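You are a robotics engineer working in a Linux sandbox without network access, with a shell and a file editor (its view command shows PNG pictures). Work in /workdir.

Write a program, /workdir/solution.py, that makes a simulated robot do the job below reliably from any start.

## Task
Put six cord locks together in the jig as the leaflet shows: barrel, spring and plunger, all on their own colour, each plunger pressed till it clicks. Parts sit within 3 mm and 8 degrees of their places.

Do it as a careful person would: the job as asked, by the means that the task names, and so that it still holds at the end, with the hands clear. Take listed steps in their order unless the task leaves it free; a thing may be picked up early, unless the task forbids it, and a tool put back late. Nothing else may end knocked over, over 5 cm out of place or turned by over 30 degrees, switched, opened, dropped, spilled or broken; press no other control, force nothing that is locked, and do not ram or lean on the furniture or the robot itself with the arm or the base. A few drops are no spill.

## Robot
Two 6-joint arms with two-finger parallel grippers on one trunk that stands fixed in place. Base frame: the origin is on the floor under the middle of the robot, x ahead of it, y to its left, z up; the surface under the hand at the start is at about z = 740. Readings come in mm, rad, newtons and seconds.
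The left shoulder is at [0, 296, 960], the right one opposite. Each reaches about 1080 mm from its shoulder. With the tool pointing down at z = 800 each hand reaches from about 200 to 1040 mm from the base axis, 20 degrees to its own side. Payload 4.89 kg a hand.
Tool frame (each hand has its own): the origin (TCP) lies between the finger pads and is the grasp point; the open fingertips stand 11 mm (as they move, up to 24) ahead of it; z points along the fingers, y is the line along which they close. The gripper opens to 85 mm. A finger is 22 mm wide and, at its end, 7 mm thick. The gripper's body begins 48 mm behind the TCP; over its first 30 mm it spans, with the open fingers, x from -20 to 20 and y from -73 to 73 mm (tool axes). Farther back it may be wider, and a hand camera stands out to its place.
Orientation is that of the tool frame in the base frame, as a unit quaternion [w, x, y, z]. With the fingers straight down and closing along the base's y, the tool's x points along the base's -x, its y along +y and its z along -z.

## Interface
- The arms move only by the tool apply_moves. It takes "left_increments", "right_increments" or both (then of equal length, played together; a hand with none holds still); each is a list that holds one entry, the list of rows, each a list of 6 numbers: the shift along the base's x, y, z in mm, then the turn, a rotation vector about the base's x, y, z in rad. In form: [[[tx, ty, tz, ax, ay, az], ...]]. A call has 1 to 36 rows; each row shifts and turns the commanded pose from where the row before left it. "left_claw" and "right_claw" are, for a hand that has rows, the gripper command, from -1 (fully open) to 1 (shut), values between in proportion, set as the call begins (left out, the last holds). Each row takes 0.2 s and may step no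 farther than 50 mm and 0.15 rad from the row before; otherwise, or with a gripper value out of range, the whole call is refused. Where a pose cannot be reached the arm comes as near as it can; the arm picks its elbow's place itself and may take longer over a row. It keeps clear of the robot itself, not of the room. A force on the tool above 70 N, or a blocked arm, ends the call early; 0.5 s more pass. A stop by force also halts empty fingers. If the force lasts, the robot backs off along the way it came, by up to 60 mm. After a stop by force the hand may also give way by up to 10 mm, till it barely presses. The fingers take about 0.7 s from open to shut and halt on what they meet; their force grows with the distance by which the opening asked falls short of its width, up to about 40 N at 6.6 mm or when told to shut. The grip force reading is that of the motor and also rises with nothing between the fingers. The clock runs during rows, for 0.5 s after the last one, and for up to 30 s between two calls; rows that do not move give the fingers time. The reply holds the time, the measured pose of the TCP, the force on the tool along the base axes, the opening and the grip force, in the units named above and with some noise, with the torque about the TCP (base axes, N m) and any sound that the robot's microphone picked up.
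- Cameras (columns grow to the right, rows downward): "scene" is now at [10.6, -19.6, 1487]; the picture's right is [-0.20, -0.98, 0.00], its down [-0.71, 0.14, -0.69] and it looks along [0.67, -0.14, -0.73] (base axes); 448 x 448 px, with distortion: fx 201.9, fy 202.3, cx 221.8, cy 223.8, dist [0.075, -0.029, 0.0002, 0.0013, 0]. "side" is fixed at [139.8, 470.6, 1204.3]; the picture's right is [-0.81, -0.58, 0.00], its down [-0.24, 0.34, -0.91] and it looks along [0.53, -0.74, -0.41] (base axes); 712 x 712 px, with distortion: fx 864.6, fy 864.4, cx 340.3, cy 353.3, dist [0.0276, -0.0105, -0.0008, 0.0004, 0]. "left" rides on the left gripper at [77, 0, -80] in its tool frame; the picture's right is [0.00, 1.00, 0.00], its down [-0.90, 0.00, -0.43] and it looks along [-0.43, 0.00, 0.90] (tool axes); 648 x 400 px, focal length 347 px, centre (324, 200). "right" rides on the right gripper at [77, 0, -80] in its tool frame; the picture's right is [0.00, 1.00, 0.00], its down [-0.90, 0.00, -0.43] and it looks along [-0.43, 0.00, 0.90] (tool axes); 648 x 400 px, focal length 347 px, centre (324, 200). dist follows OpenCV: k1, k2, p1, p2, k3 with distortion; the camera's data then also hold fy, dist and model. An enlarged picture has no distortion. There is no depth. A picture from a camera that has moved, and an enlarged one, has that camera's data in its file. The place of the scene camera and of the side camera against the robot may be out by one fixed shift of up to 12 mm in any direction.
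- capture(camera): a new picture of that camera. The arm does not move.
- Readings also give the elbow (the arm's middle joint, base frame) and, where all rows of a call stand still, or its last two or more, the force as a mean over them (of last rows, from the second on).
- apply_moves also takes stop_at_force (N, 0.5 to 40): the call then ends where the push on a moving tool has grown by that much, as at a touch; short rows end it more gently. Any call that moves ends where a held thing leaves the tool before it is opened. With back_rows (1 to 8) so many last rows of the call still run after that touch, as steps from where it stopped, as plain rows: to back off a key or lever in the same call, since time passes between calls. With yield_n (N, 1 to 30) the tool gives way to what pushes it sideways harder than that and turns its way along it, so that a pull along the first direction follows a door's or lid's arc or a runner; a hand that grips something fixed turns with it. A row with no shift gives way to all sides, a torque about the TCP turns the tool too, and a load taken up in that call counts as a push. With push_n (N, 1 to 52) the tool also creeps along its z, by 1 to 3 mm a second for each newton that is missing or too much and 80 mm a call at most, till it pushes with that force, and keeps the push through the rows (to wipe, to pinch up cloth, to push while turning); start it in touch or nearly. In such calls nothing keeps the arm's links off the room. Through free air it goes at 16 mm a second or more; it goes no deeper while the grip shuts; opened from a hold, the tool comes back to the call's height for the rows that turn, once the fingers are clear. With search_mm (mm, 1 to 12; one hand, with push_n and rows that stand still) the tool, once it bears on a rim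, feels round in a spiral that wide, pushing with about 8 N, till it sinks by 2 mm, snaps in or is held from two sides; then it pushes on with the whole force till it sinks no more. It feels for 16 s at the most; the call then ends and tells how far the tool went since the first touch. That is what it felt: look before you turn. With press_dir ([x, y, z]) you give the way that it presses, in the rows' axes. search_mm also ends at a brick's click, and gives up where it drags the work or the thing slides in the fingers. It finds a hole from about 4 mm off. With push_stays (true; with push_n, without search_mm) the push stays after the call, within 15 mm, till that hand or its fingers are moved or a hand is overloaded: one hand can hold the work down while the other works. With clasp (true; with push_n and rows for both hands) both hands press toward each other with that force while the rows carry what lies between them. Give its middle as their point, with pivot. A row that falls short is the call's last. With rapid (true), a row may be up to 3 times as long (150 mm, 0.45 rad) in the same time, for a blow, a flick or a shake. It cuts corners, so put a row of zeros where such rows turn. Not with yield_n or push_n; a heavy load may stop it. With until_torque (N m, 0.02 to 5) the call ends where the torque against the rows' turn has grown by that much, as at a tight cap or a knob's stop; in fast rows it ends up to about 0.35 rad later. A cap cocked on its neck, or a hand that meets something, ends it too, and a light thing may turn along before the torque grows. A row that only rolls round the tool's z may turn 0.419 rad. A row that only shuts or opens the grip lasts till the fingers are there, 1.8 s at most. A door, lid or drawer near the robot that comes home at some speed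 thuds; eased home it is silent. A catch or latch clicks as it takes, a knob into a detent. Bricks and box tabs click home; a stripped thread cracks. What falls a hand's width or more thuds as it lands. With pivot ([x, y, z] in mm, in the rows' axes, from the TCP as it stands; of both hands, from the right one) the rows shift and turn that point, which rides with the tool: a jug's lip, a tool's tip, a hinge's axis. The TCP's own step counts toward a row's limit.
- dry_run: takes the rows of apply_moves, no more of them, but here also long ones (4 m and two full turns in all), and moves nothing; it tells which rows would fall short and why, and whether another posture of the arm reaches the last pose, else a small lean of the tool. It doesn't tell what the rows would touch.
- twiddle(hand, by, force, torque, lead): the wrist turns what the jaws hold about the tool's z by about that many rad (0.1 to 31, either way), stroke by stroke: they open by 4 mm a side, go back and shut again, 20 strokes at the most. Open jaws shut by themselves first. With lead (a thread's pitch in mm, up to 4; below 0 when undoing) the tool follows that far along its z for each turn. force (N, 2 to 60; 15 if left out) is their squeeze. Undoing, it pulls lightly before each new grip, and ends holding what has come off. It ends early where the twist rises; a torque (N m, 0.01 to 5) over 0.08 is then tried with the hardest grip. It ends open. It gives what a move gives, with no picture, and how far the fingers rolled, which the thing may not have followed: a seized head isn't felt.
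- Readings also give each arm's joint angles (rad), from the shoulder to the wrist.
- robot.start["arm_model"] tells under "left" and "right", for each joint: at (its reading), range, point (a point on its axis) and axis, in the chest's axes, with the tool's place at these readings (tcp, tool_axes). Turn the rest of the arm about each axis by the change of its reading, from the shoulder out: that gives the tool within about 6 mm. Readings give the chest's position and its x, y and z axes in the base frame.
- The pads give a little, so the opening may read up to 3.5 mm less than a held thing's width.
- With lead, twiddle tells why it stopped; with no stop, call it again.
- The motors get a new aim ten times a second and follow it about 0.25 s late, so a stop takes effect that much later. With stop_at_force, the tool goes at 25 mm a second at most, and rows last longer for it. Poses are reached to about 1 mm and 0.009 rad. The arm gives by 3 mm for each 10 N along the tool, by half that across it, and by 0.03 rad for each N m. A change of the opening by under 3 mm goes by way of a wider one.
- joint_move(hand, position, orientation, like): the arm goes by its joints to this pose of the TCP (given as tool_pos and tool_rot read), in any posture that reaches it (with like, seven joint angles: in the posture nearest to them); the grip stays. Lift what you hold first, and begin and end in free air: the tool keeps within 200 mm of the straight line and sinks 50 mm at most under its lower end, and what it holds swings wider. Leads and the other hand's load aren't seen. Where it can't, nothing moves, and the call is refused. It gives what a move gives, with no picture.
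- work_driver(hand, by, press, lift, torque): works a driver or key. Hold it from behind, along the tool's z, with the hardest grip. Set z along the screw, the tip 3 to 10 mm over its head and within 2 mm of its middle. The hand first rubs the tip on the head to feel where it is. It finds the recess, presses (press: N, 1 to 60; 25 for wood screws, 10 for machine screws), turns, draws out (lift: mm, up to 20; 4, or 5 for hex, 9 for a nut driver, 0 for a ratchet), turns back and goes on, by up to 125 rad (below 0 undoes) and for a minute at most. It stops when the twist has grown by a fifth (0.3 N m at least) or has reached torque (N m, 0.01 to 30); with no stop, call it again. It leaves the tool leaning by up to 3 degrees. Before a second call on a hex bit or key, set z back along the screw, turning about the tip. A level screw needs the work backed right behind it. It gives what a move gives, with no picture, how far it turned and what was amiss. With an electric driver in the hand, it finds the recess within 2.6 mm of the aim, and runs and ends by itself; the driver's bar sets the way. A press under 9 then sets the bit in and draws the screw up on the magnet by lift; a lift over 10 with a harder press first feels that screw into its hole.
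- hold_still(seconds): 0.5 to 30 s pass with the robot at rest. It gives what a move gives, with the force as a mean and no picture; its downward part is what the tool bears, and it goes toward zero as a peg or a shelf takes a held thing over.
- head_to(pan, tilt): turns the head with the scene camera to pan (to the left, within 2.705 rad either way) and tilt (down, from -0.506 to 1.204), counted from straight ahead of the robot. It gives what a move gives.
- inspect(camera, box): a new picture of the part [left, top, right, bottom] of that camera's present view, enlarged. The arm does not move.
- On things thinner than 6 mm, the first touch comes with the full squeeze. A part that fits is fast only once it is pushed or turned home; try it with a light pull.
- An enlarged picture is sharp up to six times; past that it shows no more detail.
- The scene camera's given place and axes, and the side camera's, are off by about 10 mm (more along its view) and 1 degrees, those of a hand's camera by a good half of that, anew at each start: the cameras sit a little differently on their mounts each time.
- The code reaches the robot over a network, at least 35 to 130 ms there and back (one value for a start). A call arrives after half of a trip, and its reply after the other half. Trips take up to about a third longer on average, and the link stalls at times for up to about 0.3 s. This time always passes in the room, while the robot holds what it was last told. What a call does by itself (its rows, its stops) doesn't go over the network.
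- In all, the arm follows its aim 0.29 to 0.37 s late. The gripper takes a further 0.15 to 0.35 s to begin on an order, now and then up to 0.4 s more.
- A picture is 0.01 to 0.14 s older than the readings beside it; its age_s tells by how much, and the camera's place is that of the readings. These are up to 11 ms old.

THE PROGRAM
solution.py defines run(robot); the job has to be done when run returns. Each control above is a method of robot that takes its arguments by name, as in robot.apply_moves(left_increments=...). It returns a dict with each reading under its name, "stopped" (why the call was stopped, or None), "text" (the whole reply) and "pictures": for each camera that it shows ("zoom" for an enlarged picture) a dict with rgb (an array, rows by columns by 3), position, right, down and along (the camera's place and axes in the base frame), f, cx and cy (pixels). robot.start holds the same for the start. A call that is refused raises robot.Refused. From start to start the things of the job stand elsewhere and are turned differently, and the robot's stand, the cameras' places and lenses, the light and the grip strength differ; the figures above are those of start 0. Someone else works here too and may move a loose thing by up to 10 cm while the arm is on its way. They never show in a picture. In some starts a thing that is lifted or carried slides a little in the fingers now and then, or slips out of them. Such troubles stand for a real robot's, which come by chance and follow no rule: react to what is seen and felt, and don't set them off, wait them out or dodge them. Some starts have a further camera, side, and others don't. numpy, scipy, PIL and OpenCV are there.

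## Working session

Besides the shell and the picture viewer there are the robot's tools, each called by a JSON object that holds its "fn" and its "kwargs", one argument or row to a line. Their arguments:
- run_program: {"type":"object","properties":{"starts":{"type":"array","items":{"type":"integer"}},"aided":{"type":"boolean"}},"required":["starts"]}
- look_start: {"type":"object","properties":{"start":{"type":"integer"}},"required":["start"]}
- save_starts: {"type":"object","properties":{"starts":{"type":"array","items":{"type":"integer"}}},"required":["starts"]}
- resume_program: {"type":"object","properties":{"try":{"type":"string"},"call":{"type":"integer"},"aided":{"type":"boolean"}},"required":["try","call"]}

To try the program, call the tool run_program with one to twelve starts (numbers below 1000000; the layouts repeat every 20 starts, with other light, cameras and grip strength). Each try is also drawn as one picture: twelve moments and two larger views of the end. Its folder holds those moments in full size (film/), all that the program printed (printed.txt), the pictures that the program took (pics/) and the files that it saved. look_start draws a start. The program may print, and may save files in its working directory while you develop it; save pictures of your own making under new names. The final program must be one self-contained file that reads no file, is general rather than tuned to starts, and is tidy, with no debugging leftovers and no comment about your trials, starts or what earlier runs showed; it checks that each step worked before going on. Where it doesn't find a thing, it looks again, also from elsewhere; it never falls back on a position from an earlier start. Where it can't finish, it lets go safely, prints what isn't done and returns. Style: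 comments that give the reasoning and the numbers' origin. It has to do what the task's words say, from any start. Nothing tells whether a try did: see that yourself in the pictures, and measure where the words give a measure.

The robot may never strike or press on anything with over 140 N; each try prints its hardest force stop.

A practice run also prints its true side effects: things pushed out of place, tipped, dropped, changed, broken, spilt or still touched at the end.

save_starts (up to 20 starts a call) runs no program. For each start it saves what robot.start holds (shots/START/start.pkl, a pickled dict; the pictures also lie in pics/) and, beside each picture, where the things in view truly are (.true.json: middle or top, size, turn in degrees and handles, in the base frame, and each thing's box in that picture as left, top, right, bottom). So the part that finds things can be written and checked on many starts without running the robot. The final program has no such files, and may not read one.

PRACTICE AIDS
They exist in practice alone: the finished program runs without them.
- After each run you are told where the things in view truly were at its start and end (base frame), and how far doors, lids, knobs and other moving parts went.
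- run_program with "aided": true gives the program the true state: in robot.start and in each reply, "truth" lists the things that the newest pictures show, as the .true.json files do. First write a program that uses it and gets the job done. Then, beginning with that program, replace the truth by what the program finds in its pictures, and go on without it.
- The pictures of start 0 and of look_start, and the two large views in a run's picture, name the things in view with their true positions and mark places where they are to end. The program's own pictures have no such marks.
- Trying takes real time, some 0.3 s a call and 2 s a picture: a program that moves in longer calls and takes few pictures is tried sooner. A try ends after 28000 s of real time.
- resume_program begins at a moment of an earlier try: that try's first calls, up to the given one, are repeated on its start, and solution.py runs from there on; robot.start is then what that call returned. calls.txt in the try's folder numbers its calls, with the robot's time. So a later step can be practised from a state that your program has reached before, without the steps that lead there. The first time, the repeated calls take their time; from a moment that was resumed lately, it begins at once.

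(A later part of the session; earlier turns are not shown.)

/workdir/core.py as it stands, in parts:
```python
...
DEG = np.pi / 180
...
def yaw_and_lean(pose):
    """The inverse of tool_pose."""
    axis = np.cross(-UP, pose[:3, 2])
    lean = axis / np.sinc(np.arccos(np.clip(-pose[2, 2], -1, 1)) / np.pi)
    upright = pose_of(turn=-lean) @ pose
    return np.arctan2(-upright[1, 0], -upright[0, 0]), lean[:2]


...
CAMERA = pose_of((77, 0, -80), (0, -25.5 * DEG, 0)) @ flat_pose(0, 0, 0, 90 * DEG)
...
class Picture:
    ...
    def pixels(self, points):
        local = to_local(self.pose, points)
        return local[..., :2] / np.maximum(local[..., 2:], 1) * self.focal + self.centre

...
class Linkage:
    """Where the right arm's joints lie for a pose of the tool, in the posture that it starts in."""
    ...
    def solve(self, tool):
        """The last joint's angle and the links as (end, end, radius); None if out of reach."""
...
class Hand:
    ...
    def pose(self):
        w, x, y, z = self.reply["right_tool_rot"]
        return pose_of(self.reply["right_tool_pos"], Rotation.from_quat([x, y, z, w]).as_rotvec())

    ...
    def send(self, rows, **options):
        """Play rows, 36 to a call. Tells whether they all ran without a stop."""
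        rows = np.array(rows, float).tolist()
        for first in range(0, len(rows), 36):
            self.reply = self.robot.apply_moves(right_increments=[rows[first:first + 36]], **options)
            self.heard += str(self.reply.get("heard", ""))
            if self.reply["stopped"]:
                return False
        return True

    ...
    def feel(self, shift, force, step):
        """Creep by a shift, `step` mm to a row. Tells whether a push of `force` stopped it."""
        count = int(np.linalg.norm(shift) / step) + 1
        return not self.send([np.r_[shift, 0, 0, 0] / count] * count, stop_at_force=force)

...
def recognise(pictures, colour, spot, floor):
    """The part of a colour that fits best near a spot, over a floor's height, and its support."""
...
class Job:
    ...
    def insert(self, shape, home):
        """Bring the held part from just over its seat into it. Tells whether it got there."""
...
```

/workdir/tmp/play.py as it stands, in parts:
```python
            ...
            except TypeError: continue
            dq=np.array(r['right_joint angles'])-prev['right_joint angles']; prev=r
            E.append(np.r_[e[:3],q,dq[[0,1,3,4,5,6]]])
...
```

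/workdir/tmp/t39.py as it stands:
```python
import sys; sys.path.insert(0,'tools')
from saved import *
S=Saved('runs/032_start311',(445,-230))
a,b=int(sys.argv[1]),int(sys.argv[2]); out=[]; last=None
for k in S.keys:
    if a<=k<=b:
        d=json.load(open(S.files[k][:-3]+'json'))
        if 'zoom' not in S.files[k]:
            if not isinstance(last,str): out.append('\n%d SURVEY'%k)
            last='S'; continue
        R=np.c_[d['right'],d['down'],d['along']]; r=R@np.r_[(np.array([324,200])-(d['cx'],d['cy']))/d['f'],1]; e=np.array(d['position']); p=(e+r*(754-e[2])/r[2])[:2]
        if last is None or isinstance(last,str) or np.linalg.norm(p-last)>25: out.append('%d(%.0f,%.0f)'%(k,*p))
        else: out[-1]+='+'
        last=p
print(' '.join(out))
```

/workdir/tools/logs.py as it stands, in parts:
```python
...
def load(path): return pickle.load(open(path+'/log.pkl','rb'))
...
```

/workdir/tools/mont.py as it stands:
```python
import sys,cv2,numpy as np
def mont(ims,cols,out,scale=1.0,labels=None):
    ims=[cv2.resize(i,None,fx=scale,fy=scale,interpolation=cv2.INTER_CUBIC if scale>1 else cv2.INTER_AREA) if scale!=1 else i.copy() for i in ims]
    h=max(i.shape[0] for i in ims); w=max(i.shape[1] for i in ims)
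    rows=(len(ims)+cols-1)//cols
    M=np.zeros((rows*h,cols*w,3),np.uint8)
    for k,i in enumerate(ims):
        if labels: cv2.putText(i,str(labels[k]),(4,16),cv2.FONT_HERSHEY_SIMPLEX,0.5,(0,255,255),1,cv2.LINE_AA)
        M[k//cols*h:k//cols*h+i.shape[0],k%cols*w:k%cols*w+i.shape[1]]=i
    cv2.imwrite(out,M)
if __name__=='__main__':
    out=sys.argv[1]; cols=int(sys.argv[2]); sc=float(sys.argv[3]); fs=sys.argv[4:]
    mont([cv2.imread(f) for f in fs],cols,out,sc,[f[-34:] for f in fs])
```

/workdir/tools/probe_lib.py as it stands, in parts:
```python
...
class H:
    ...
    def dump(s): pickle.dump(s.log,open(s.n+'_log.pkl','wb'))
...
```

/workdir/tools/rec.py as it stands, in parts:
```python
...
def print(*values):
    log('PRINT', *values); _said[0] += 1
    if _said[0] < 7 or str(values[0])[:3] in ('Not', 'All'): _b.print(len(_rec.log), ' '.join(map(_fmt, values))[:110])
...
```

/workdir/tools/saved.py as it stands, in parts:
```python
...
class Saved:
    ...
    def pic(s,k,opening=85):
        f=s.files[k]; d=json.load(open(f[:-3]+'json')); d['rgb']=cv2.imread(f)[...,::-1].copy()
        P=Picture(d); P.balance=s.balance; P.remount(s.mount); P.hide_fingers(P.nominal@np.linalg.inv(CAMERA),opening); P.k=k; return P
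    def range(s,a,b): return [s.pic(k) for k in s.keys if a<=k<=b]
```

View /workdir/tmp/m.png

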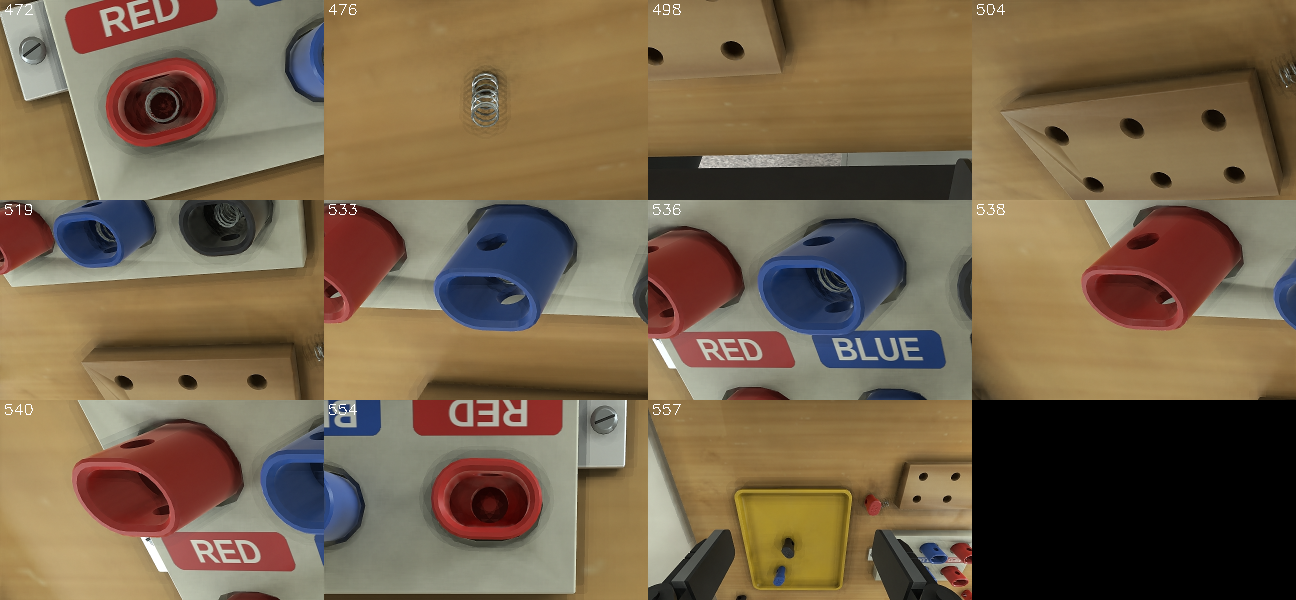

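```bash
cd /workdir && cat > tmp/t41.py <<'P'
import sys; sys.path.insert(0,'tools')
from logs import *
from core import *
import re,collections
keys=collections.Counter(); odd=[]
for path in sorted(glob.glob('runs/02[5-9]_*')+glob.glob('runs/03[01]_*')):
    try: L=load(path)
    except Exception as e: continue
    last=None
    for i,(n,a,r) in enumerate(L):
        keys.update(r.keys())
        if 'right_tool_pos' not in r: continue
        if n=='apply_moves' and 'right_increments' in a and last is not None and not r.get('stopped'):
            rows=np.array(a['right_increments'][0]); want=np.array(last['right_tool_pos'])+rows[:,:3].sum(0); err=np.linalg.norm(want-r['right_tool_pos'])
            if err>4.5: odd.append((path,i,round(err,1),len(rows),r['right_tool_pos'],r['text'][:330].replace('\n',' | '),r['right_joint angles'],'force' if 'stop_at_force' in a else ''))
        last=r
print(keys); print(len(odd))
pickle.dump(odd,open('tmp/odd.pkl','wb'))
for o in sorted(odd,key=lambda o:-o[2])[:8]: print(o)
print(np.histogram([o[2] for o in odd],[0,5,6,8,10,15,20,50,1000])[0])
P
python3 tmp/t41.py
```

```text
Counter({'stopped': 33546, 'text': 33546, 'pictures': 33546, 'clock': 23272, 'left_tool_pos': 23272, 'left_tool_rot': 23272, 'left_force': 23272, 'left_wrist_torque': 23272, 'left_width': 23272, 'left_grasp_force': 23272, 'left_joint angles': 23272, 'left_elbow': 23272, 'right_tool_pos': 23272, 'right_tool_rot': 23272, 'right_force': 23272, 'right_wrist_torque': 23272, 'right_width': 23272, 'right_grasp_force': 23272, 'right_joint angles': 23272, 'right_elbow': 23272, 'chest position': 23272, 'chest axes': 23272, 'head pan, tilt': 23272, "right joints allow a turn about the tool's z of": 23168, 'truth': 19297, 'left_mean force': 13341, 'right_mean force': 13341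, 'taken': 1739, '2.15 times; it has an f, cx and cy of its own': 391, '2.13 times; it has an f, cx and cy of its own': 333, '2.14 times; it has an f, cx and cy of its own': 281, 'heard': 277, '2.12 times; it has an f, cx and cy of its own': 192, '1.41 times; it has an f, cx and cy of its own': 172, '2.16 times; it has an f, cx and cy of its own': 166, '2.08 times; it has an f, cx and cy of its own': 146, 'stopped in row 25 (right hand)': 136, '2.17 times; it has an f, cx and cy of its own': 134, '3.81 times; it has an f, cx and cy of its own': 130, '3.77 times; it has an f, cx and cy of its own': 118, '2.11 times; it has an f, cx and cy of its own': 117, '2.09 times; it has an f, cx and cy of its own': 115, 'stopped in row 21 (right hand)': 115, '3.88 times; it has an f, cx and cy of its own': 113, '2.06 times; it has an f, cx and cy of its own': 112, '3.22 times; it has an f, cx and cy of its own': 111, '3.85 times; it has an f, cx and cy of its own': 106, '3.20 times; it has an f, cx and cy of its own': 105, '3.18 times; it has an f, cx and cy of its own': 103, '2.58 times; it has an f, cx and cy of its own': 102, '2.04 times; it has an f, cx and cy of its own': 101, '2.03 times; it has an f, cx and cy of its own': 100, 'stopped in row 22 (right hand)': 100, '2.07 times; it has an f, cx and cy of its own': 98, '2.56 times; it has an f, cx and cy of its own': 95, '2.45 times; it has an f, cx and cy of its own': 95, '3.15 times; it has an f, cx and cy of its own': 94, '3.83 times; it has an f, cx and cy of its own': 91, '2.10 times; it has an f, cx and cy of its own': 89, '2.20 times; it has an f, cx and cy of its own': 89, '1.40 times; it has an f, cx and cy of its own': 88, '3.60 times; it has an f, cx and cy of its own': 87, '3.13 times; it has an f, cx and cy of its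 own': 85, '2.02 times; it has an f, cx and cy of its own': 83, '2.05 times; it has an f, cx and cy of its own': 78, '2.53 times; it has an f, cx and cy of its own': 77, 'stopped in row 26 (right hand)': 77, '3.10 times; it has an f, cx and cy of its own': 74, '2.52 times; it has an f, cx and cy of its own': 73, '3.19 times; it has an f, cx and cy of its own': 70, '2.50 times; it has an f, cx and cy of its own': 70, '2.01 times; it has an f, cx and cy of its own': 68, '3.70 times; it has an f, cx and cy of its own': 67, '2.60 times; it has an f, cx and cy of its own': 67, '2.55 times; it has an f, cx and cy of its own': 66, '3.23 times; it has an f, cx and cy of its own': 65, '3.24 times; it has an f, cx and cy of its own': 60, '3.92 times; it has an f, cx and cy of its own': 59, '2.37 times; it has an f, cx and cy of its own': 58, 'stopped in row 10 (right hand)': 57, '2.38 times; it has an f, cx and cy of its own': 57, '3.64 times; it has an f, cx and cy of its own': 57, '3.25 times; it has an f, cx and cy of its own': 56, '3.31 times; it has an f, cx and cy of its own': 56, '3.03 times; it has an f, cx and cy of its own': 54, '3.05 times; it has an f, cx and cy of its own': 53, '2.48 times; it has an f, cx and cy of its own': 53, '2.61 times; it has an f, cx and cy of its own': 53, 'arm_model': 52, "left joints allow a turn about the tool's z of": 52, '1.29 times; it has an f, cx and cy of its own': 52, '3.27 times; it has an f, cx and cy of its own': 51, '2.35 times; it has an f, cx and cy of its own': 51, '3.36 times; it has an f, cx and cy of its own': 51, '2.51 times; it has an f, cx and cy of its own': 50, '2.18 times; it has an f, cx and cy of its own': 49, 'stopped in row 24 (right hand)': 49, '2.41 times; it has an f, cx and cy of its own': 49, '3.21 times; it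 has an f, cx and cy of its own': 47, 'stopped in row 9 (right hand)': 46, '2.19 times; it has an f, cx and cy of its own': 46, '1.54 times; it has an f, cx and cy of its own': 45, '3.57 times; it has an f, cx and cy of its own': 45, '3.12 times; it has an f, cx and cy of its own': 44, '2.40 times; it has an f, cx and cy of its own': 44, '2.26 times; it has an f, cx and cy of its own': 44, '2.27 times; it has an f, cx and cy of its own': 43, '2.47 times; it has an f, cx and cy of its own': 42, '3.86 times; it has an f, cx and cy of its own': 42, '2.65 times; it has an f, cx and cy of its own': 42, '3.28 times; it has an f, cx and cy of its own': 41, '2.21 times; it has an f, cx and cy of its own': 41, '1.42 times; it has an f, cx and cy of its own': 40, '2.54 times; it has an f, cx and cy of its own': 40, '2.67 times; it has an f, cx and cy of its own': 40, '2.76 times; it has an f, cx and cy of its own': 40, '2.42 times; it has an f, cx and cy of its own': 39, '2.23 times; it has an f, cx and cy of its own': 39, '1.30 times; it has an f, cx and cy of its own': 38, '3.79 times; it has an f, cx and cy of its own': 38, '4.08 times; it has an f, cx and cy of its own': 38, '1.99 times; it has an f, cx and cy of its own': 37, '2.31 times; it has an f, cx and cy of its own': 37, '3.74 times; it has an f, cx and cy of its own': 37, '3.07 times; it has an f, cx and cy of its own': 36, '2.44 times; it has an f, cx and cy of its own': 36, '3.39 times; it has an f, cx and cy of its own': 36, '2.00 times; it has an f, cx and cy of its own': 35, '2.24 times; it has an f, cx and cy of its own': 35, '2.25 times; it has an f, cx and cy of its own': 34, '2.22 times; it has an f, cx and cy of its own': 34, 'stopped in row 20 (right hand)': 33, '3.01 times; it has an f, cx and cy of its own':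 33, '3.62 times; it has an f, cx and cy of its own': 30, 'stopped in row 8 (right hand)': 29, '3.90 times; it has an f, cx and cy of its own': 29, '2.63 times; it has an f, cx and cy of its own': 29, '3.08 times; it has an f, cx and cy of its own': 28, '3.33 times; it has an f, cx and cy of its own': 28, '3.72 times; it has an f, cx and cy of its own': 27, '3.16 times; it has an f, cx and cy of its own': 26, 'stopped in row 23 (right hand)': 26, '2.59 times; it has an f, cx and cy of its own': 26, '2.34 times; it has an f, cx and cy of its own': 26, 'stopped in row 11 (right hand)': 25, '3.66 times; it has an f, cx and cy of its own': 25, '2.72 times; it has an f, cx and cy of its own': 25, '3.29 times; it has an f, cx and cy of its own': 24, '3.32 times; it has an f, cx and cy of its own': 24, '1.98 times; it has an f, cx and cy of its own': 23, '2.57 times; it has an f, cx and cy of its own': 23, '2.46 times; it has an f, cx and cy of its own': 22, '3.54 times; it has an f, cx and cy of its own': 22, '2.96 times; it has an f, cx and cy of its own': 22, '3.96 times; it has an f, cx and cy of its own': 22, '2.62 times; it has an f, cx and cy of its own': 21, '2.29 times; it has an f, cx and cy of its own': 20, '2.30 times; it has an f, cx and cy of its own': 18, '2.99 times; it has an f, cx and cy of its own': 18, '1.96 times; it has an f, cx and cy of its own': 18, '3.95 times; it has an f, cx and cy of its own': 18, 'stopped in row 13 (right hand)': 17, '3.38 times; it has an f, cx and cy of its own': 17, '3.45 times; it has an f, cx and cy of its own': 17, 'stopped in row 12 (right hand)': 16, '3.67 times; it has an f, cx and cy of its own': 16, '3.09 times; it has an f, cx and cy of its own': 16, '2.68 times; it has an f, cx and cy of its own': 16, '2.78 times; it has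 an f, cx and cy of its own': 16, 'stopped in row 7 (right hand)': 15, '3.04 times; it has an f, cx and cy of its own': 15, '4.00 times; it has an f, cx and cy of its own': 15, '3.41 times; it has an f, cx and cy of its own': 15, '4.04 times; it has an f, cx and cy of its own': 15, '3.47 times; it has an f, cx and cy of its own': 15, '2.32 times; it has an f, cx and cy of its own': 14, '3.56 times; it has an f, cx and cy of its own': 14, '3.51 times; it has an f, cx and cy of its own': 14, '3.48 times; it has an f, cx and cy of its own': 14, '2.70 times; it has an f, cx and cy of its own': 14, '1.97 times; it has an f, cx and cy of its own': 13, '3.75 times; it has an f, cx and cy of its own': 13, '3.93 times; it has an f, cx and cy of its own': 13, '2.49 times; it has an f, cx and cy of its own': 12, '3.68 times; it has an f, cx and cy of its own': 12, '4.10 times; it has an f, cx and cy of its own': 12, '2.79 times; it has an f, cx and cy of its own': 12, '2.33 times; it has an f, cx and cy of its own': 11, '3.06 times; it has an f, cx and cy of its own': 11, '3.00 times; it has an f, cx and cy of its own': 11, '3.58 times; it has an f, cx and cy of its own': 11, '4.12 times; it has an f, cx and cy of its own': 11, '2.94 times; it has an f, cx and cy of its own': 10, '1.39 times; it has an f, cx and cy of its own': 10, '1.92 times; it has an f, cx and cy of its own': 10, '1.28 times; it has an f, cx and cy of its own': 9, '1.95 times; it has an f, cx and cy of its own': 9, '4.03 times; it has an f, cx and cy of its own': 9, '3.50 times; it has an f, cx and cy of its own': 8, '1.31 times; it has an f, cx and cy of its own': 8, '3.42 times; it has an f, cx and cy of its own': 8, '3.98 times; it has an f, cx and cy of its own': 8, '2.77 times; it has an f, cx and cy of its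 own': 8, '2.73 times; it has an f, cx and cy of its own': 8, '2.74 times; it has an f, cx and cy of its own': 8, '3.26 times; it has an f, cx and cy of its own': 7, 'stopped in row 27 (right hand)': 7, '1.53 times; it has an f, cx and cy of its own': 7, 'stopped in row 6 (right hand)': 7, 'stopped in row 14 (right hand)': 7, '1.94 times; it has an f, cx and cy of its own': 6, '2.36 times; it has an f, cx and cy of its own': 6, '1.93 times; it has an f, cx and cy of its own': 6, '3.34 times; it has an f, cx and cy of its own': 6, '2.66 times; it has an f, cx and cy of its own': 6, '1.91 times; it has an f, cx and cy of its own': 5, '2.90 times; it has an f, cx and cy of its own': 5, '2.28 times; it has an f, cx and cy of its own': 5, '2.92 times; it has an f, cx and cy of its own': 5, 'stopped in row 19 (right hand)': 4, 'stopped in row 17 (right hand)': 4, '3.52 times; it has an f, cx and cy of its own': 4, '3.43 times; it has an f, cx and cy of its own': 4, '4.05 times; it has an f, cx and cy of its own': 4, '1.84 times; it has an f, cx and cy of its own': 4, '2.71 times; it has an f, cx and cy of its own': 4, '2.39 times; it has an f, cx and cy of its own': 4, '1.61 times; it has an f, cx and cy of its own': 4, '1.90 times; it has an f, cx and cy of its own': 3, 'stopped in row 15 (right hand)': 3, '1.88 times; it has an f, cx and cy of its own': 3, 'stopped in row 5 (right hand)': 3, '2.93 times; it has an f, cx and cy of its own': 3, '2.89 times; it has an f, cx and cy of its own': 3, 'stopped in row 3 (right hand)': 3, '2.97 times; it has an f, cx and cy of its own': 2, '2.80 times; it has an f, cx and cy of its own': 2, '1.89 times; it has an f, cx and cy of its own': 2, '2.88 times; it has an f, cx and cy of its own': 2, '1.86 times; it has an f, cx and cy of its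 own': 2, '1.38 times; it has an f, cx and cy of its own': 2, '2.95 times; it has an f, cx and cy of its own': 2, '1.82 times; it has an f, cx and cy of its own': 2, '2.43 times; it has an f, cx and cy of its own': 2, 'stopped in row 4 (right hand)': 2, 'the right tool went since the first touch': 2, '2.75 times; it has an f, cx and cy of its own': 2, '2.69 times; it has an f, cx and cy of its own': 2, '1.27 times; it has an f, cx and cy of its own': 2, '1.17 times; it has an f, cx and cy of its own': 2, '1.85 times; it has an f, cx and cy of its own': 1, '1.79 times; it has an f, cx and cy of its own': 1, '4.15 times; it has an f, cx and cy of its own': 1, '1.71 times; it has an f, cx and cy of its own': 1, '1.80 times; it has an f, cx and cy of its own': 1, '1.75 times; it has an f, cx and cy of its own': 1, '1.69 times; it has an f, cx and cy of its own': 1, '1.68 times; it has an f, cx and cy of its own': 1, '1.74 times; it has an f, cx and cy of its own': 1, '1.83 times; it has an f, cx and cy of its own': 1, '1.87 times; it has an f, cx and cy of its own': 1, 'stopped in row 28 (right hand)': 1, 'right hand out of reach, approached as far as the arm can': 1, 'stopped in row 16 (right hand)': 1, '1.70 times; it has an f, cx and cy of its own': 1, '1.32 times; it has an f, cx and cy of its own': 1, '1.66 times; it has an f, cx and cy of its own': 1, '1.78 times; it has an f, cx and cy of its own': 1, '1.60 times; it has an f, cx and cy of its own': 1, '1.47 times; it has an f, cx and cy of its own': 1, '1.48 times; it has an f, cx and cy of its own': 1, '1.62 times; it has an f, cx and cy of its own': 1, 'stopped in row 18 (right hand)': 1})
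220
('runs/027_start211', 55, np.float64(26.5), 21, [323.2, 264.9, 859.5], 'clock: 77.8 | left_tool_pos: [351.4, 520.6, 1101.5] | left_tool_rot: [0.0, 0.0, 1.0, 0.0] | left_force: [0.2, 0.3, -0.1] | left_wrist_torque: [-0.04, -0.01, -0.03] | left_width: 85.6 | left_grasp_force: 0.0 | left_joint angles: [-0.782, -0.527, 0.0, 2.056, 1.529, 1.571, -0.782] | left_elbow: [-85.9, 265.1, 1328.8] | right_tool_pos: [323.2, 264.9,', [1.021, 0.705, 0.0, 1.349, 2.049, 1.574, 1.016], '')
('runs/026_start65', 246, np.float64(8.8), 17, [671.1, -180.1, 791.0], 'clock: 424.4 | left_tool_pos: [349.3, 518.9, 1100.0] | left_tool_rot: [0.0, 0.0, 1.0, 0.0] | left_force: [-0.5, 0.2, 0.5] | left_wrist_torque: [0.03, -0.01, 0.0] | left_width: 85.2 | left_grasp_force: 0.1 | left_joint angles: [-0.782, -0.534, 0.0, 2.065, 1.529, 1.571, -0.782] | left_elbow: [-91.7, 264.2, 1326.6] | right_tool_pos: [671.1, -180.1, ', [0.168, 0.644, 0.0, 1.679, 2.33, 1.571, 1.731], 'force')
('runs/027_start201', 128, np.float64(7.9), 9, [759.1, -13.3, 860.4], 'clock: 216.1 | left_tool_pos: [352.0, 520.5, 1099.3] | left_tool_rot: [0.0, 0.0, 1.0, 0.0] | left_force: [0.0, 0.8, -0.1] | left_mean force: [-0.26, -0.32, -0.04] | left_wrist_torque: [0.03, -0.03, -0.01] | left_width: 85.2 | left_grasp_force: 0.1 | left_joint angles: [-0.782, -0.527, 0.0, 2.061, 1.534, 1.571, -0.782] | left_elbow: [-87.2, 265.5,', [0.361, 0.88, 0.0, 1.026, 1.906, 1.571, -2.0], '')
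('runs/030_start216', 85, np.float64(7.9), 36, [755.0, -99.9, 857.7], 'clock: 138.2 | left_tool_pos: [348.5, 521.9, 1100.5] | left_tool_rot: [0.0, 0.0, 1.0, 0.0] | left_force: [0.0, 0.7, 0.6] | left_wrist_torque: [0.01, -0.01, -0.01] | left_width: 85.4 | left_grasp_force: 0.2 | left_joint angles: [-0.792, -0.534, 0.0, 2.063, 1.527, 1.571, -0.792] | left_elbow: [-86.2, 261.0, 1328.8] | right_tool_pos: [755.0, -99.9, ', [0.253, 0.775, 0.0, 1.227, 2.0, 1.564, 2.491], '')
('runs/025_start18', 311, np.float64(7.5), 11, [570.2, -126.0, 848.3], 'clock: 544.7 | left_tool_pos: [348.8, 519.7, 1101.0] | left_tool_rot: [0.0, 0.0, 1.0, 0.0] | left_force: [-0.2, -0.4, -0.6] | left_mean force: [-0.1, 0.09, 0.05] | left_wrist_torque: [0.01, -0.03, 0.01] | left_width: 85.1 | left_grasp_force: 0.1 | left_joint angles: [-0.787, -0.536, 0.0, 2.061, 1.525, 1.571, -0.787] | left_elbow: [-86.7, 260.5, 1', [0.291, 0.429, 0.0, 1.855, 2.285, 1.567, 1.023], '')
('runs/026_start65', 248, np.float64(7.3), 2, [670.5, -179.4, 844.9], 'clock: 427.4 | left_tool_pos: [349.7, 518.9, 1099.9] | left_tool_rot: [0.0, 0.0, 1.0, 0.0] | left_force: [-0.1, -0.6, 0.2] | left_wrist_torque: [-0.04, -0.02, -0.01] | left_width: 85.2 | left_grasp_force: 0.1 | left_joint angles: [-0.782, -0.534, 0.0, 2.065, 1.529, 1.571, -0.782] | left_elbow: [-91.7, 264.2, 1326.6] | right_tool_pos: [670.5, -179', [0.169, 0.56, 0.0, 1.649, 2.218, 1.571, 1.735], '')
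('runs/027_start207', 87, np.float64(7.1), 19, [398.8, 82.1, 865.3], 'clock: 129.3 | left_tool_pos: [352.5, 519.2, 1100.5] | left_tool_rot: [0.0, 0.0, 1.0, 0.0] | left_force: [-0.1, -0.2, 0.4] | left_mean force: [0.05, -0.03, -0.11] | left_wrist_torque: [-0.05, 0.02, 0.01] | left_width: 85.2 | left_grasp_force: 0.1 | left_joint angles: [-0.777, -0.527, 0.0, 2.058, 1.532, 1.571, -0.777] | left_elbow: [-89.3, 264.4, ', [0.752, 0.435, 0.0, 1.789, 2.224, 1.567, -0.817], '')
('runs/027_start201', 114, np.float64(7.0), 8, [631.3, -177.6, 864.0], 'clock: 189.6 | left_tool_pos: [352.0, 520.4, 1099.3] | left_tool_rot: [0.0, 0.0, 1.0, 0.0] | left_force: [1.0, -0.3, -0.4] | left_mean force: [-0.04, -0.02, 0.17] | left_wrist_torque: [-0.02, 0.01, 0.0] | left_width: 85.2 | left_grasp_force: 0.0 | left_joint angles: [-0.78, -0.527, 0.0, 2.061, 1.536, 1.571, -0.782] | left_elbow: [-85.7, 265.2, 13', [0.185, 0.466, 0.0, 1.745, 2.213, 1.573, -2.168], '')
[103  81  34   1   0   0   1   0]
```

```bash
cd /workdir && cat > tmp/t42.py <<'P'
import sys; sys.path.insert(0,'tools')
from saved import *
S=Saved('runs/032_start311',(445,-230))
st=pickle.load(open('shots/11/start.pkl','rb')); lk=Linkage(st); print(st['arm_model']['right']['range'],lk.roll_limit)
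lim=lk.roll_limit; lk.roll_limit=9
for k in (452,463,472,476,498,500,504,519,533,536,538,540,554):
    P=S.pic(k); t=P.nominal@np.linalg.inv(CAMERA); y,l=yaw_and_lean(t); s=lk.solve(t); print(k,t[:3,3].round(),round(y/DEG),(l/DEG).round(),s and round(s[0],3))
o=max(pickle.load(open('tmp/odd.pkl','rb')),key=lambda o:o[2])
import logs; L=logs.load(o[0]); r=L[o[1]][2]; print([ (k,r[k]) for k in r if 'reach' in k or 'allow' in k]); print(r['text'][-420:])
P
python3 tmp/t42.py
```

```text
[[-2.96706, 2.96706], [-1.65806, 1.95477], [0.0, 0.0], [0.03491, 2.86234], [-1.15192, 4.76475], [-2.96706, 2.96706], [-3.05433, 3.05433]] 2.95433
452 [ 307. -131.  853.] 171 [-0. -0.] 2.475
463 [ 419. -177.  823.] 165 [-0. -0.] 2.603
472 [ 372. -165.  849.] 165 [ -4. -17.] 2.442
476 [ 276. -389.  855.] 168 [ 5. 25.] -2.967
498 [ 316. -321.  855.] 172 [ 8. 18.] -3.06Traceback (most recent call last):
  File "/workdir/tmp/t42.py", line 7, in <module>
    P=S.pic(k); t=P.nominal@np.linalg.inv(CAMERA); y,l=yaw_and_lean(t); s=lk.solve(t); print(k,t[:3,3].round(),round(y/DEG),(l/DEG).round(),s and round(s[0],3))
  File "/workdir/tools/saved.py", line 19, in pic
    f=s.files[k]; d=json.load(open(f[:-3]+'json')); d['rgb']=cv2.imread(f)[...,::-1].copy()
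      ~~~~~~~^^^
KeyError: 500
```

```bash
cd /workdir; sed -e "s/runs\/032_start311',(445,-230)/runs\/032_start309',(745,-180)/" tmp/t39.py > tmp/t43.py && python3 tmp/t43.py 30 1200; for d in runs/032_*; do echo -n "${d##*start}:$(wc -l < $d/calls.txt) "; done
```

```text
cal [-1.7  -4.36 -6.89 -0.01 -0.    0.01] [ 745.05 -179.37  740.18] 0.19515147875984226

30 SURVEY 63(590,240)+ 69(542,-231)+ 74(873,-200)+ 79(679,-241)+ 83(547,-443)+ 88(770,-49)+ 93(642,-67)+ 98(645,-283)+ 103(563,-392)+ 108(579,5)+ 112(792,173)+ 117(796,315)+ 122(846,-157)+ 126(754,-279)+ 131(780,-229)+ 135(554,53)+ 140(871,-59)+ 145(552,-67)+ 149(680,-175)+ 154(721,-235)+ 174(758,-204)+ 179(771,-228)+ 198(758,-203)+ 203(770,-230)+ 222(732,-208)+ 226(720,-233)+ 245(758,-203)+ 249(771,-228)+ 272(758,-204)+ 276(770,-228)+ 297(758,-204)+ 301(770,-228)+ 322(758,-204)+ 326(770,-229)+ 345(758,-204)+ 349(770,-228)+ 367(758,-204)+ 372(770,-229)+ 390(758,-204)+ 394(770,-229)+ 422(758,-204)+ 427(770,-228)+ 450(758,-204)+ 454(770,-229)+ 471(758,-204)++ 488(837,-274)+ 508(732,-208)+ 513(720,-235)+++ 534(720,-233)++++ 572(871,-324)+ 577(585,-4)+ 586(722,-253)+ 594(782,-54)+ 604(722,-201)+ 612(647,-79)+ 623(774,-202)+ 631(878,-205)+ 640(716,-106)+ 648(532,-236)+ 659(768,-107)+ 667(793,169) 681(567,-295)+++ 695(768,-210)+ 703(866,-60)+ 713(691,-208) 719(714,-230) 722(544,-64)+ 730(736,-226) 735(766,-233) 738(547,46)+ 746(683,-174) 752(713,-181) 756(670,-169) 768(568,-299)+++ 782(750,-151) 788(766,-177) 791(842,-272) 805(568,-295)+ 810(871,-321) 823(858,-106)+++ 836(742,-99) 847(721,-122) 850(562,-299) 863(842,-262)+++ 877(751,-100) 887(766,-124) 891(840,-157)+ 899(716,-193) 904(716,-227) 907(754,-281)+ 915(767,-195) 920(768,-226) 923(653,-286)+ 931(723,-217) 936(721,-185) 939(572,-398)+ 948(774,-218) 953(774,-185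) 956(683,-242)+ 966(756,-124) 971(724,-125) 974(550,-448) 986(846,-273)+++ 1001(775,-164) 1006(774,-133) 1008(722,-237) 1010(774,-236) 1012(721,-184) 1014(774,-185) 1016(722,-133) 1018(774,-132)
300:497 303:536 305:575 306:672 308:670 309:955 310:562 311:3420 313:582 314:617 316:546 319:674 
```

```bash
cd /workdir && cat > tmp/t44.py <<'P'
import sys; sys.path.insert(0,'tools')
from saved import *
S=Saved('runs/032_start309',(745,-180)); ims=[]; T=np.array([771,-231.5,750.7])
ks=[k for k in S.keys if k in (131,133) or 179<=k<=475]
prs=[]
for k in ks:
    P=S.pic(k); c=P.pixels(T)
    if abs(c[0]-324)<60 and abs(c[1]-200)<60: prs.append(P)
print([P.k for P in prs])
for A,B in zip(prs[::2],prs[1::2]):
    part,share=recognise([A,B],'steel',T,740.2)
    print(A.k,part.middle,round(part.tilt/DEG),round(np.degrees(np.arctan2(part.pose[1,2],part.pose[0,2]))%180),round(float(share),2),(A.nominal@np.linalg.inv(CAMERA))[:3,3].round())
    im=A.rgb[70:330,194:454,::-1].copy(); im=cv2.resize(im,(200,200),interpolation=cv2.INTER_AREA); cv2.putText(im,str(A.k),(3,14),0,.5,(0,0,0),1); ims.append(im)
while len(ims)%6: ims.append(ims[0]*0)
cv2.imwrite('tmp/m.png',np.vstack([np.hstack(ims[k:k+6]) for k in range(0,len(ims),6)]))
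P
python3 tmp/t44.py; grep -H -A3 " scoop " runs/02[3-9]_*/dev.txt runs/03*/dev.txt | grep -E "scoop |examine" | cut -c6-150 | head -50
```

```text
[131, 133, 179, 181, 203, 205, 249, 251, 276, 278, 301, 303, 326, 328, 349, 351, 372, 374, 394, 396, 427, 429, 454, 456]
131 [ 772.65 -230.2   751.39] 90 114 1.1 [ 794. -139.  858.]
179 [ 770.28 -232.91  751.14] 90 128 1.12 [ 825. -152.  856.]
203 [ 771.57 -230.53  751.11] 90 131 1.04 [ 824. -150.  856.]
249 [ 771.11 -231.02  750.95] 90 134 1.01 [ 824. -151.  856.]
276 [ 770.61 -231.28  751.16] 90 132 1.07 [ 824. -151.  856.]
301 [ 770.69 -231.33  750.97] 90 134 1.1 [ 821. -151.  856.]
326 [ 770.92 -231.32  751.23] 90 134 1.05 [ 825. -152.  857.]
349 [ 770.5  -232.52  750.87] 91 135 1.09 [ 824. -151.  855.]
372 [ 770.54 -232.26  750.35] 90 130 1.09 [ 823. -152.  854.]
394 [ 771.06 -231.36  751.29] 89 133 1.07 [ 823. -152.  855.]
427 [ 771.08 -232.09  750.72] 90 134 0.99 [ 823. -151.  855.]
454 [ 770.54 -231.81  751.22] 91 134 1.08 [ 824. -152.  855.]
024_start29/dev.txt:151 scoop steel spring [772.6 -230.8 751.3] t90 y-155.5 [764.1 -225.5 784.1]
024_start29/dev.txt-177 examine steel [764.9 -205.8 761.2] -> None 0.70
024_start29/dev.txt-181 examine steel [772.6 -230.8 751.3] -> None 0.36
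024_start29/dev.txt:236 scoop steel spring [718.8 -230.7 750.9] t89 y-127.6 [725.8 -238.2 784.1]
024_start29/dev.txt-258 examine steel [724.9 -205.9 761.2] -> steel spring [730.4 -210.4 761.1] t90 y-134.0 0.74
024_start49/dev.txt:160 scoop steel spring [719.1 -230.7 751.3] t90 y-134.0 [725.7 -238.5 784.1]
024_start49/dev.txt-188 examine steel [724.9 -206.1 761.2] -> None 0.45
024_start49/dev.txt-192 examine steel [719.1 -230.7 751.3] -> steel spring [718.5 -232.8 751.1] t89 y-140.4 1.08
024_start49/dev.txt:192 scoop steel spring [772.8 -231.1 751.3] t89 y-155.5 [764.1 -225.8 784.1]
024_start49/dev.txt-217 examine steel [764.9 -206.1 761.2] -> None 0.64
024_start49/dev.txt-221 examine steel [772.8 -231.1 751.3] -> None 0.33
024_start49/dev.txt:433 scoop steel spring [718.5 -232.8 751.1] t89 y-140.4 [725.7 -238.5 784.1]
024_start49/dev.txt-456 examine steel [724.9 -206.1 761.2] -> None 0.71
024_start49/dev.txt-460 examine steel [718.5 -232.8 751.1] -> None 0.46
025_start69/dev.txt:161 scoop steel spring [718.7 -231.0 751.2] t90 y-134.0 [725.5 -238.4 783.9]
025_start69/dev.txt-184 examine steel [724.7 -206.0 761.0] -> steel spring [730.6 -211.1 760.2] t90 y-136.0 0.98
025_start69/dev.txt:203 scoop steel spring [772.3 -231.2 750.8] t91 y-155.1 [763.9 -225.6 783.9]
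025_start69/dev.txt-226 examine steel [764.7 -206.0 761.0] -> steel spring [758.6 -200.8 760.8] t90 y-137.5 0.90
027_start209/dev.txt:151 scoop steel spring [772.6 -231.2 750.6] t90 y-154.1 [763.9 -225.7 783.5]
027_start209/dev.txt-167 examine steel [764.7 -206.1 760.6] -> None 0.40
027_start209/dev.txt-171 examine steel [772.6 -231.2 750.6] -> steel spring [770.5 -233.4 750.4] t89 y-137.6 1.27
027_start209/dev.txt:171 scoop steel spring [718.8 -230.8 750.4] t90 y-134.0 [725.5 -238.5 783.5]
027_start209/dev.txt-188 examine steel [724.7 -206.1 760.6] -> steel spring [730.4 -210.6 760.3] t89 y134.0 0.92
027_start209/dev.txt:207 scoop steel spring [770.5 -233.4 750.4] t89 y-137.6 [763.9 -225.7 783.5]
027_start209/dev.txt-228 examine steel [764.7 -206.1 760.6] -> steel spring [759.3 -201.4 760.2] t91 y-138.6 0.89
```

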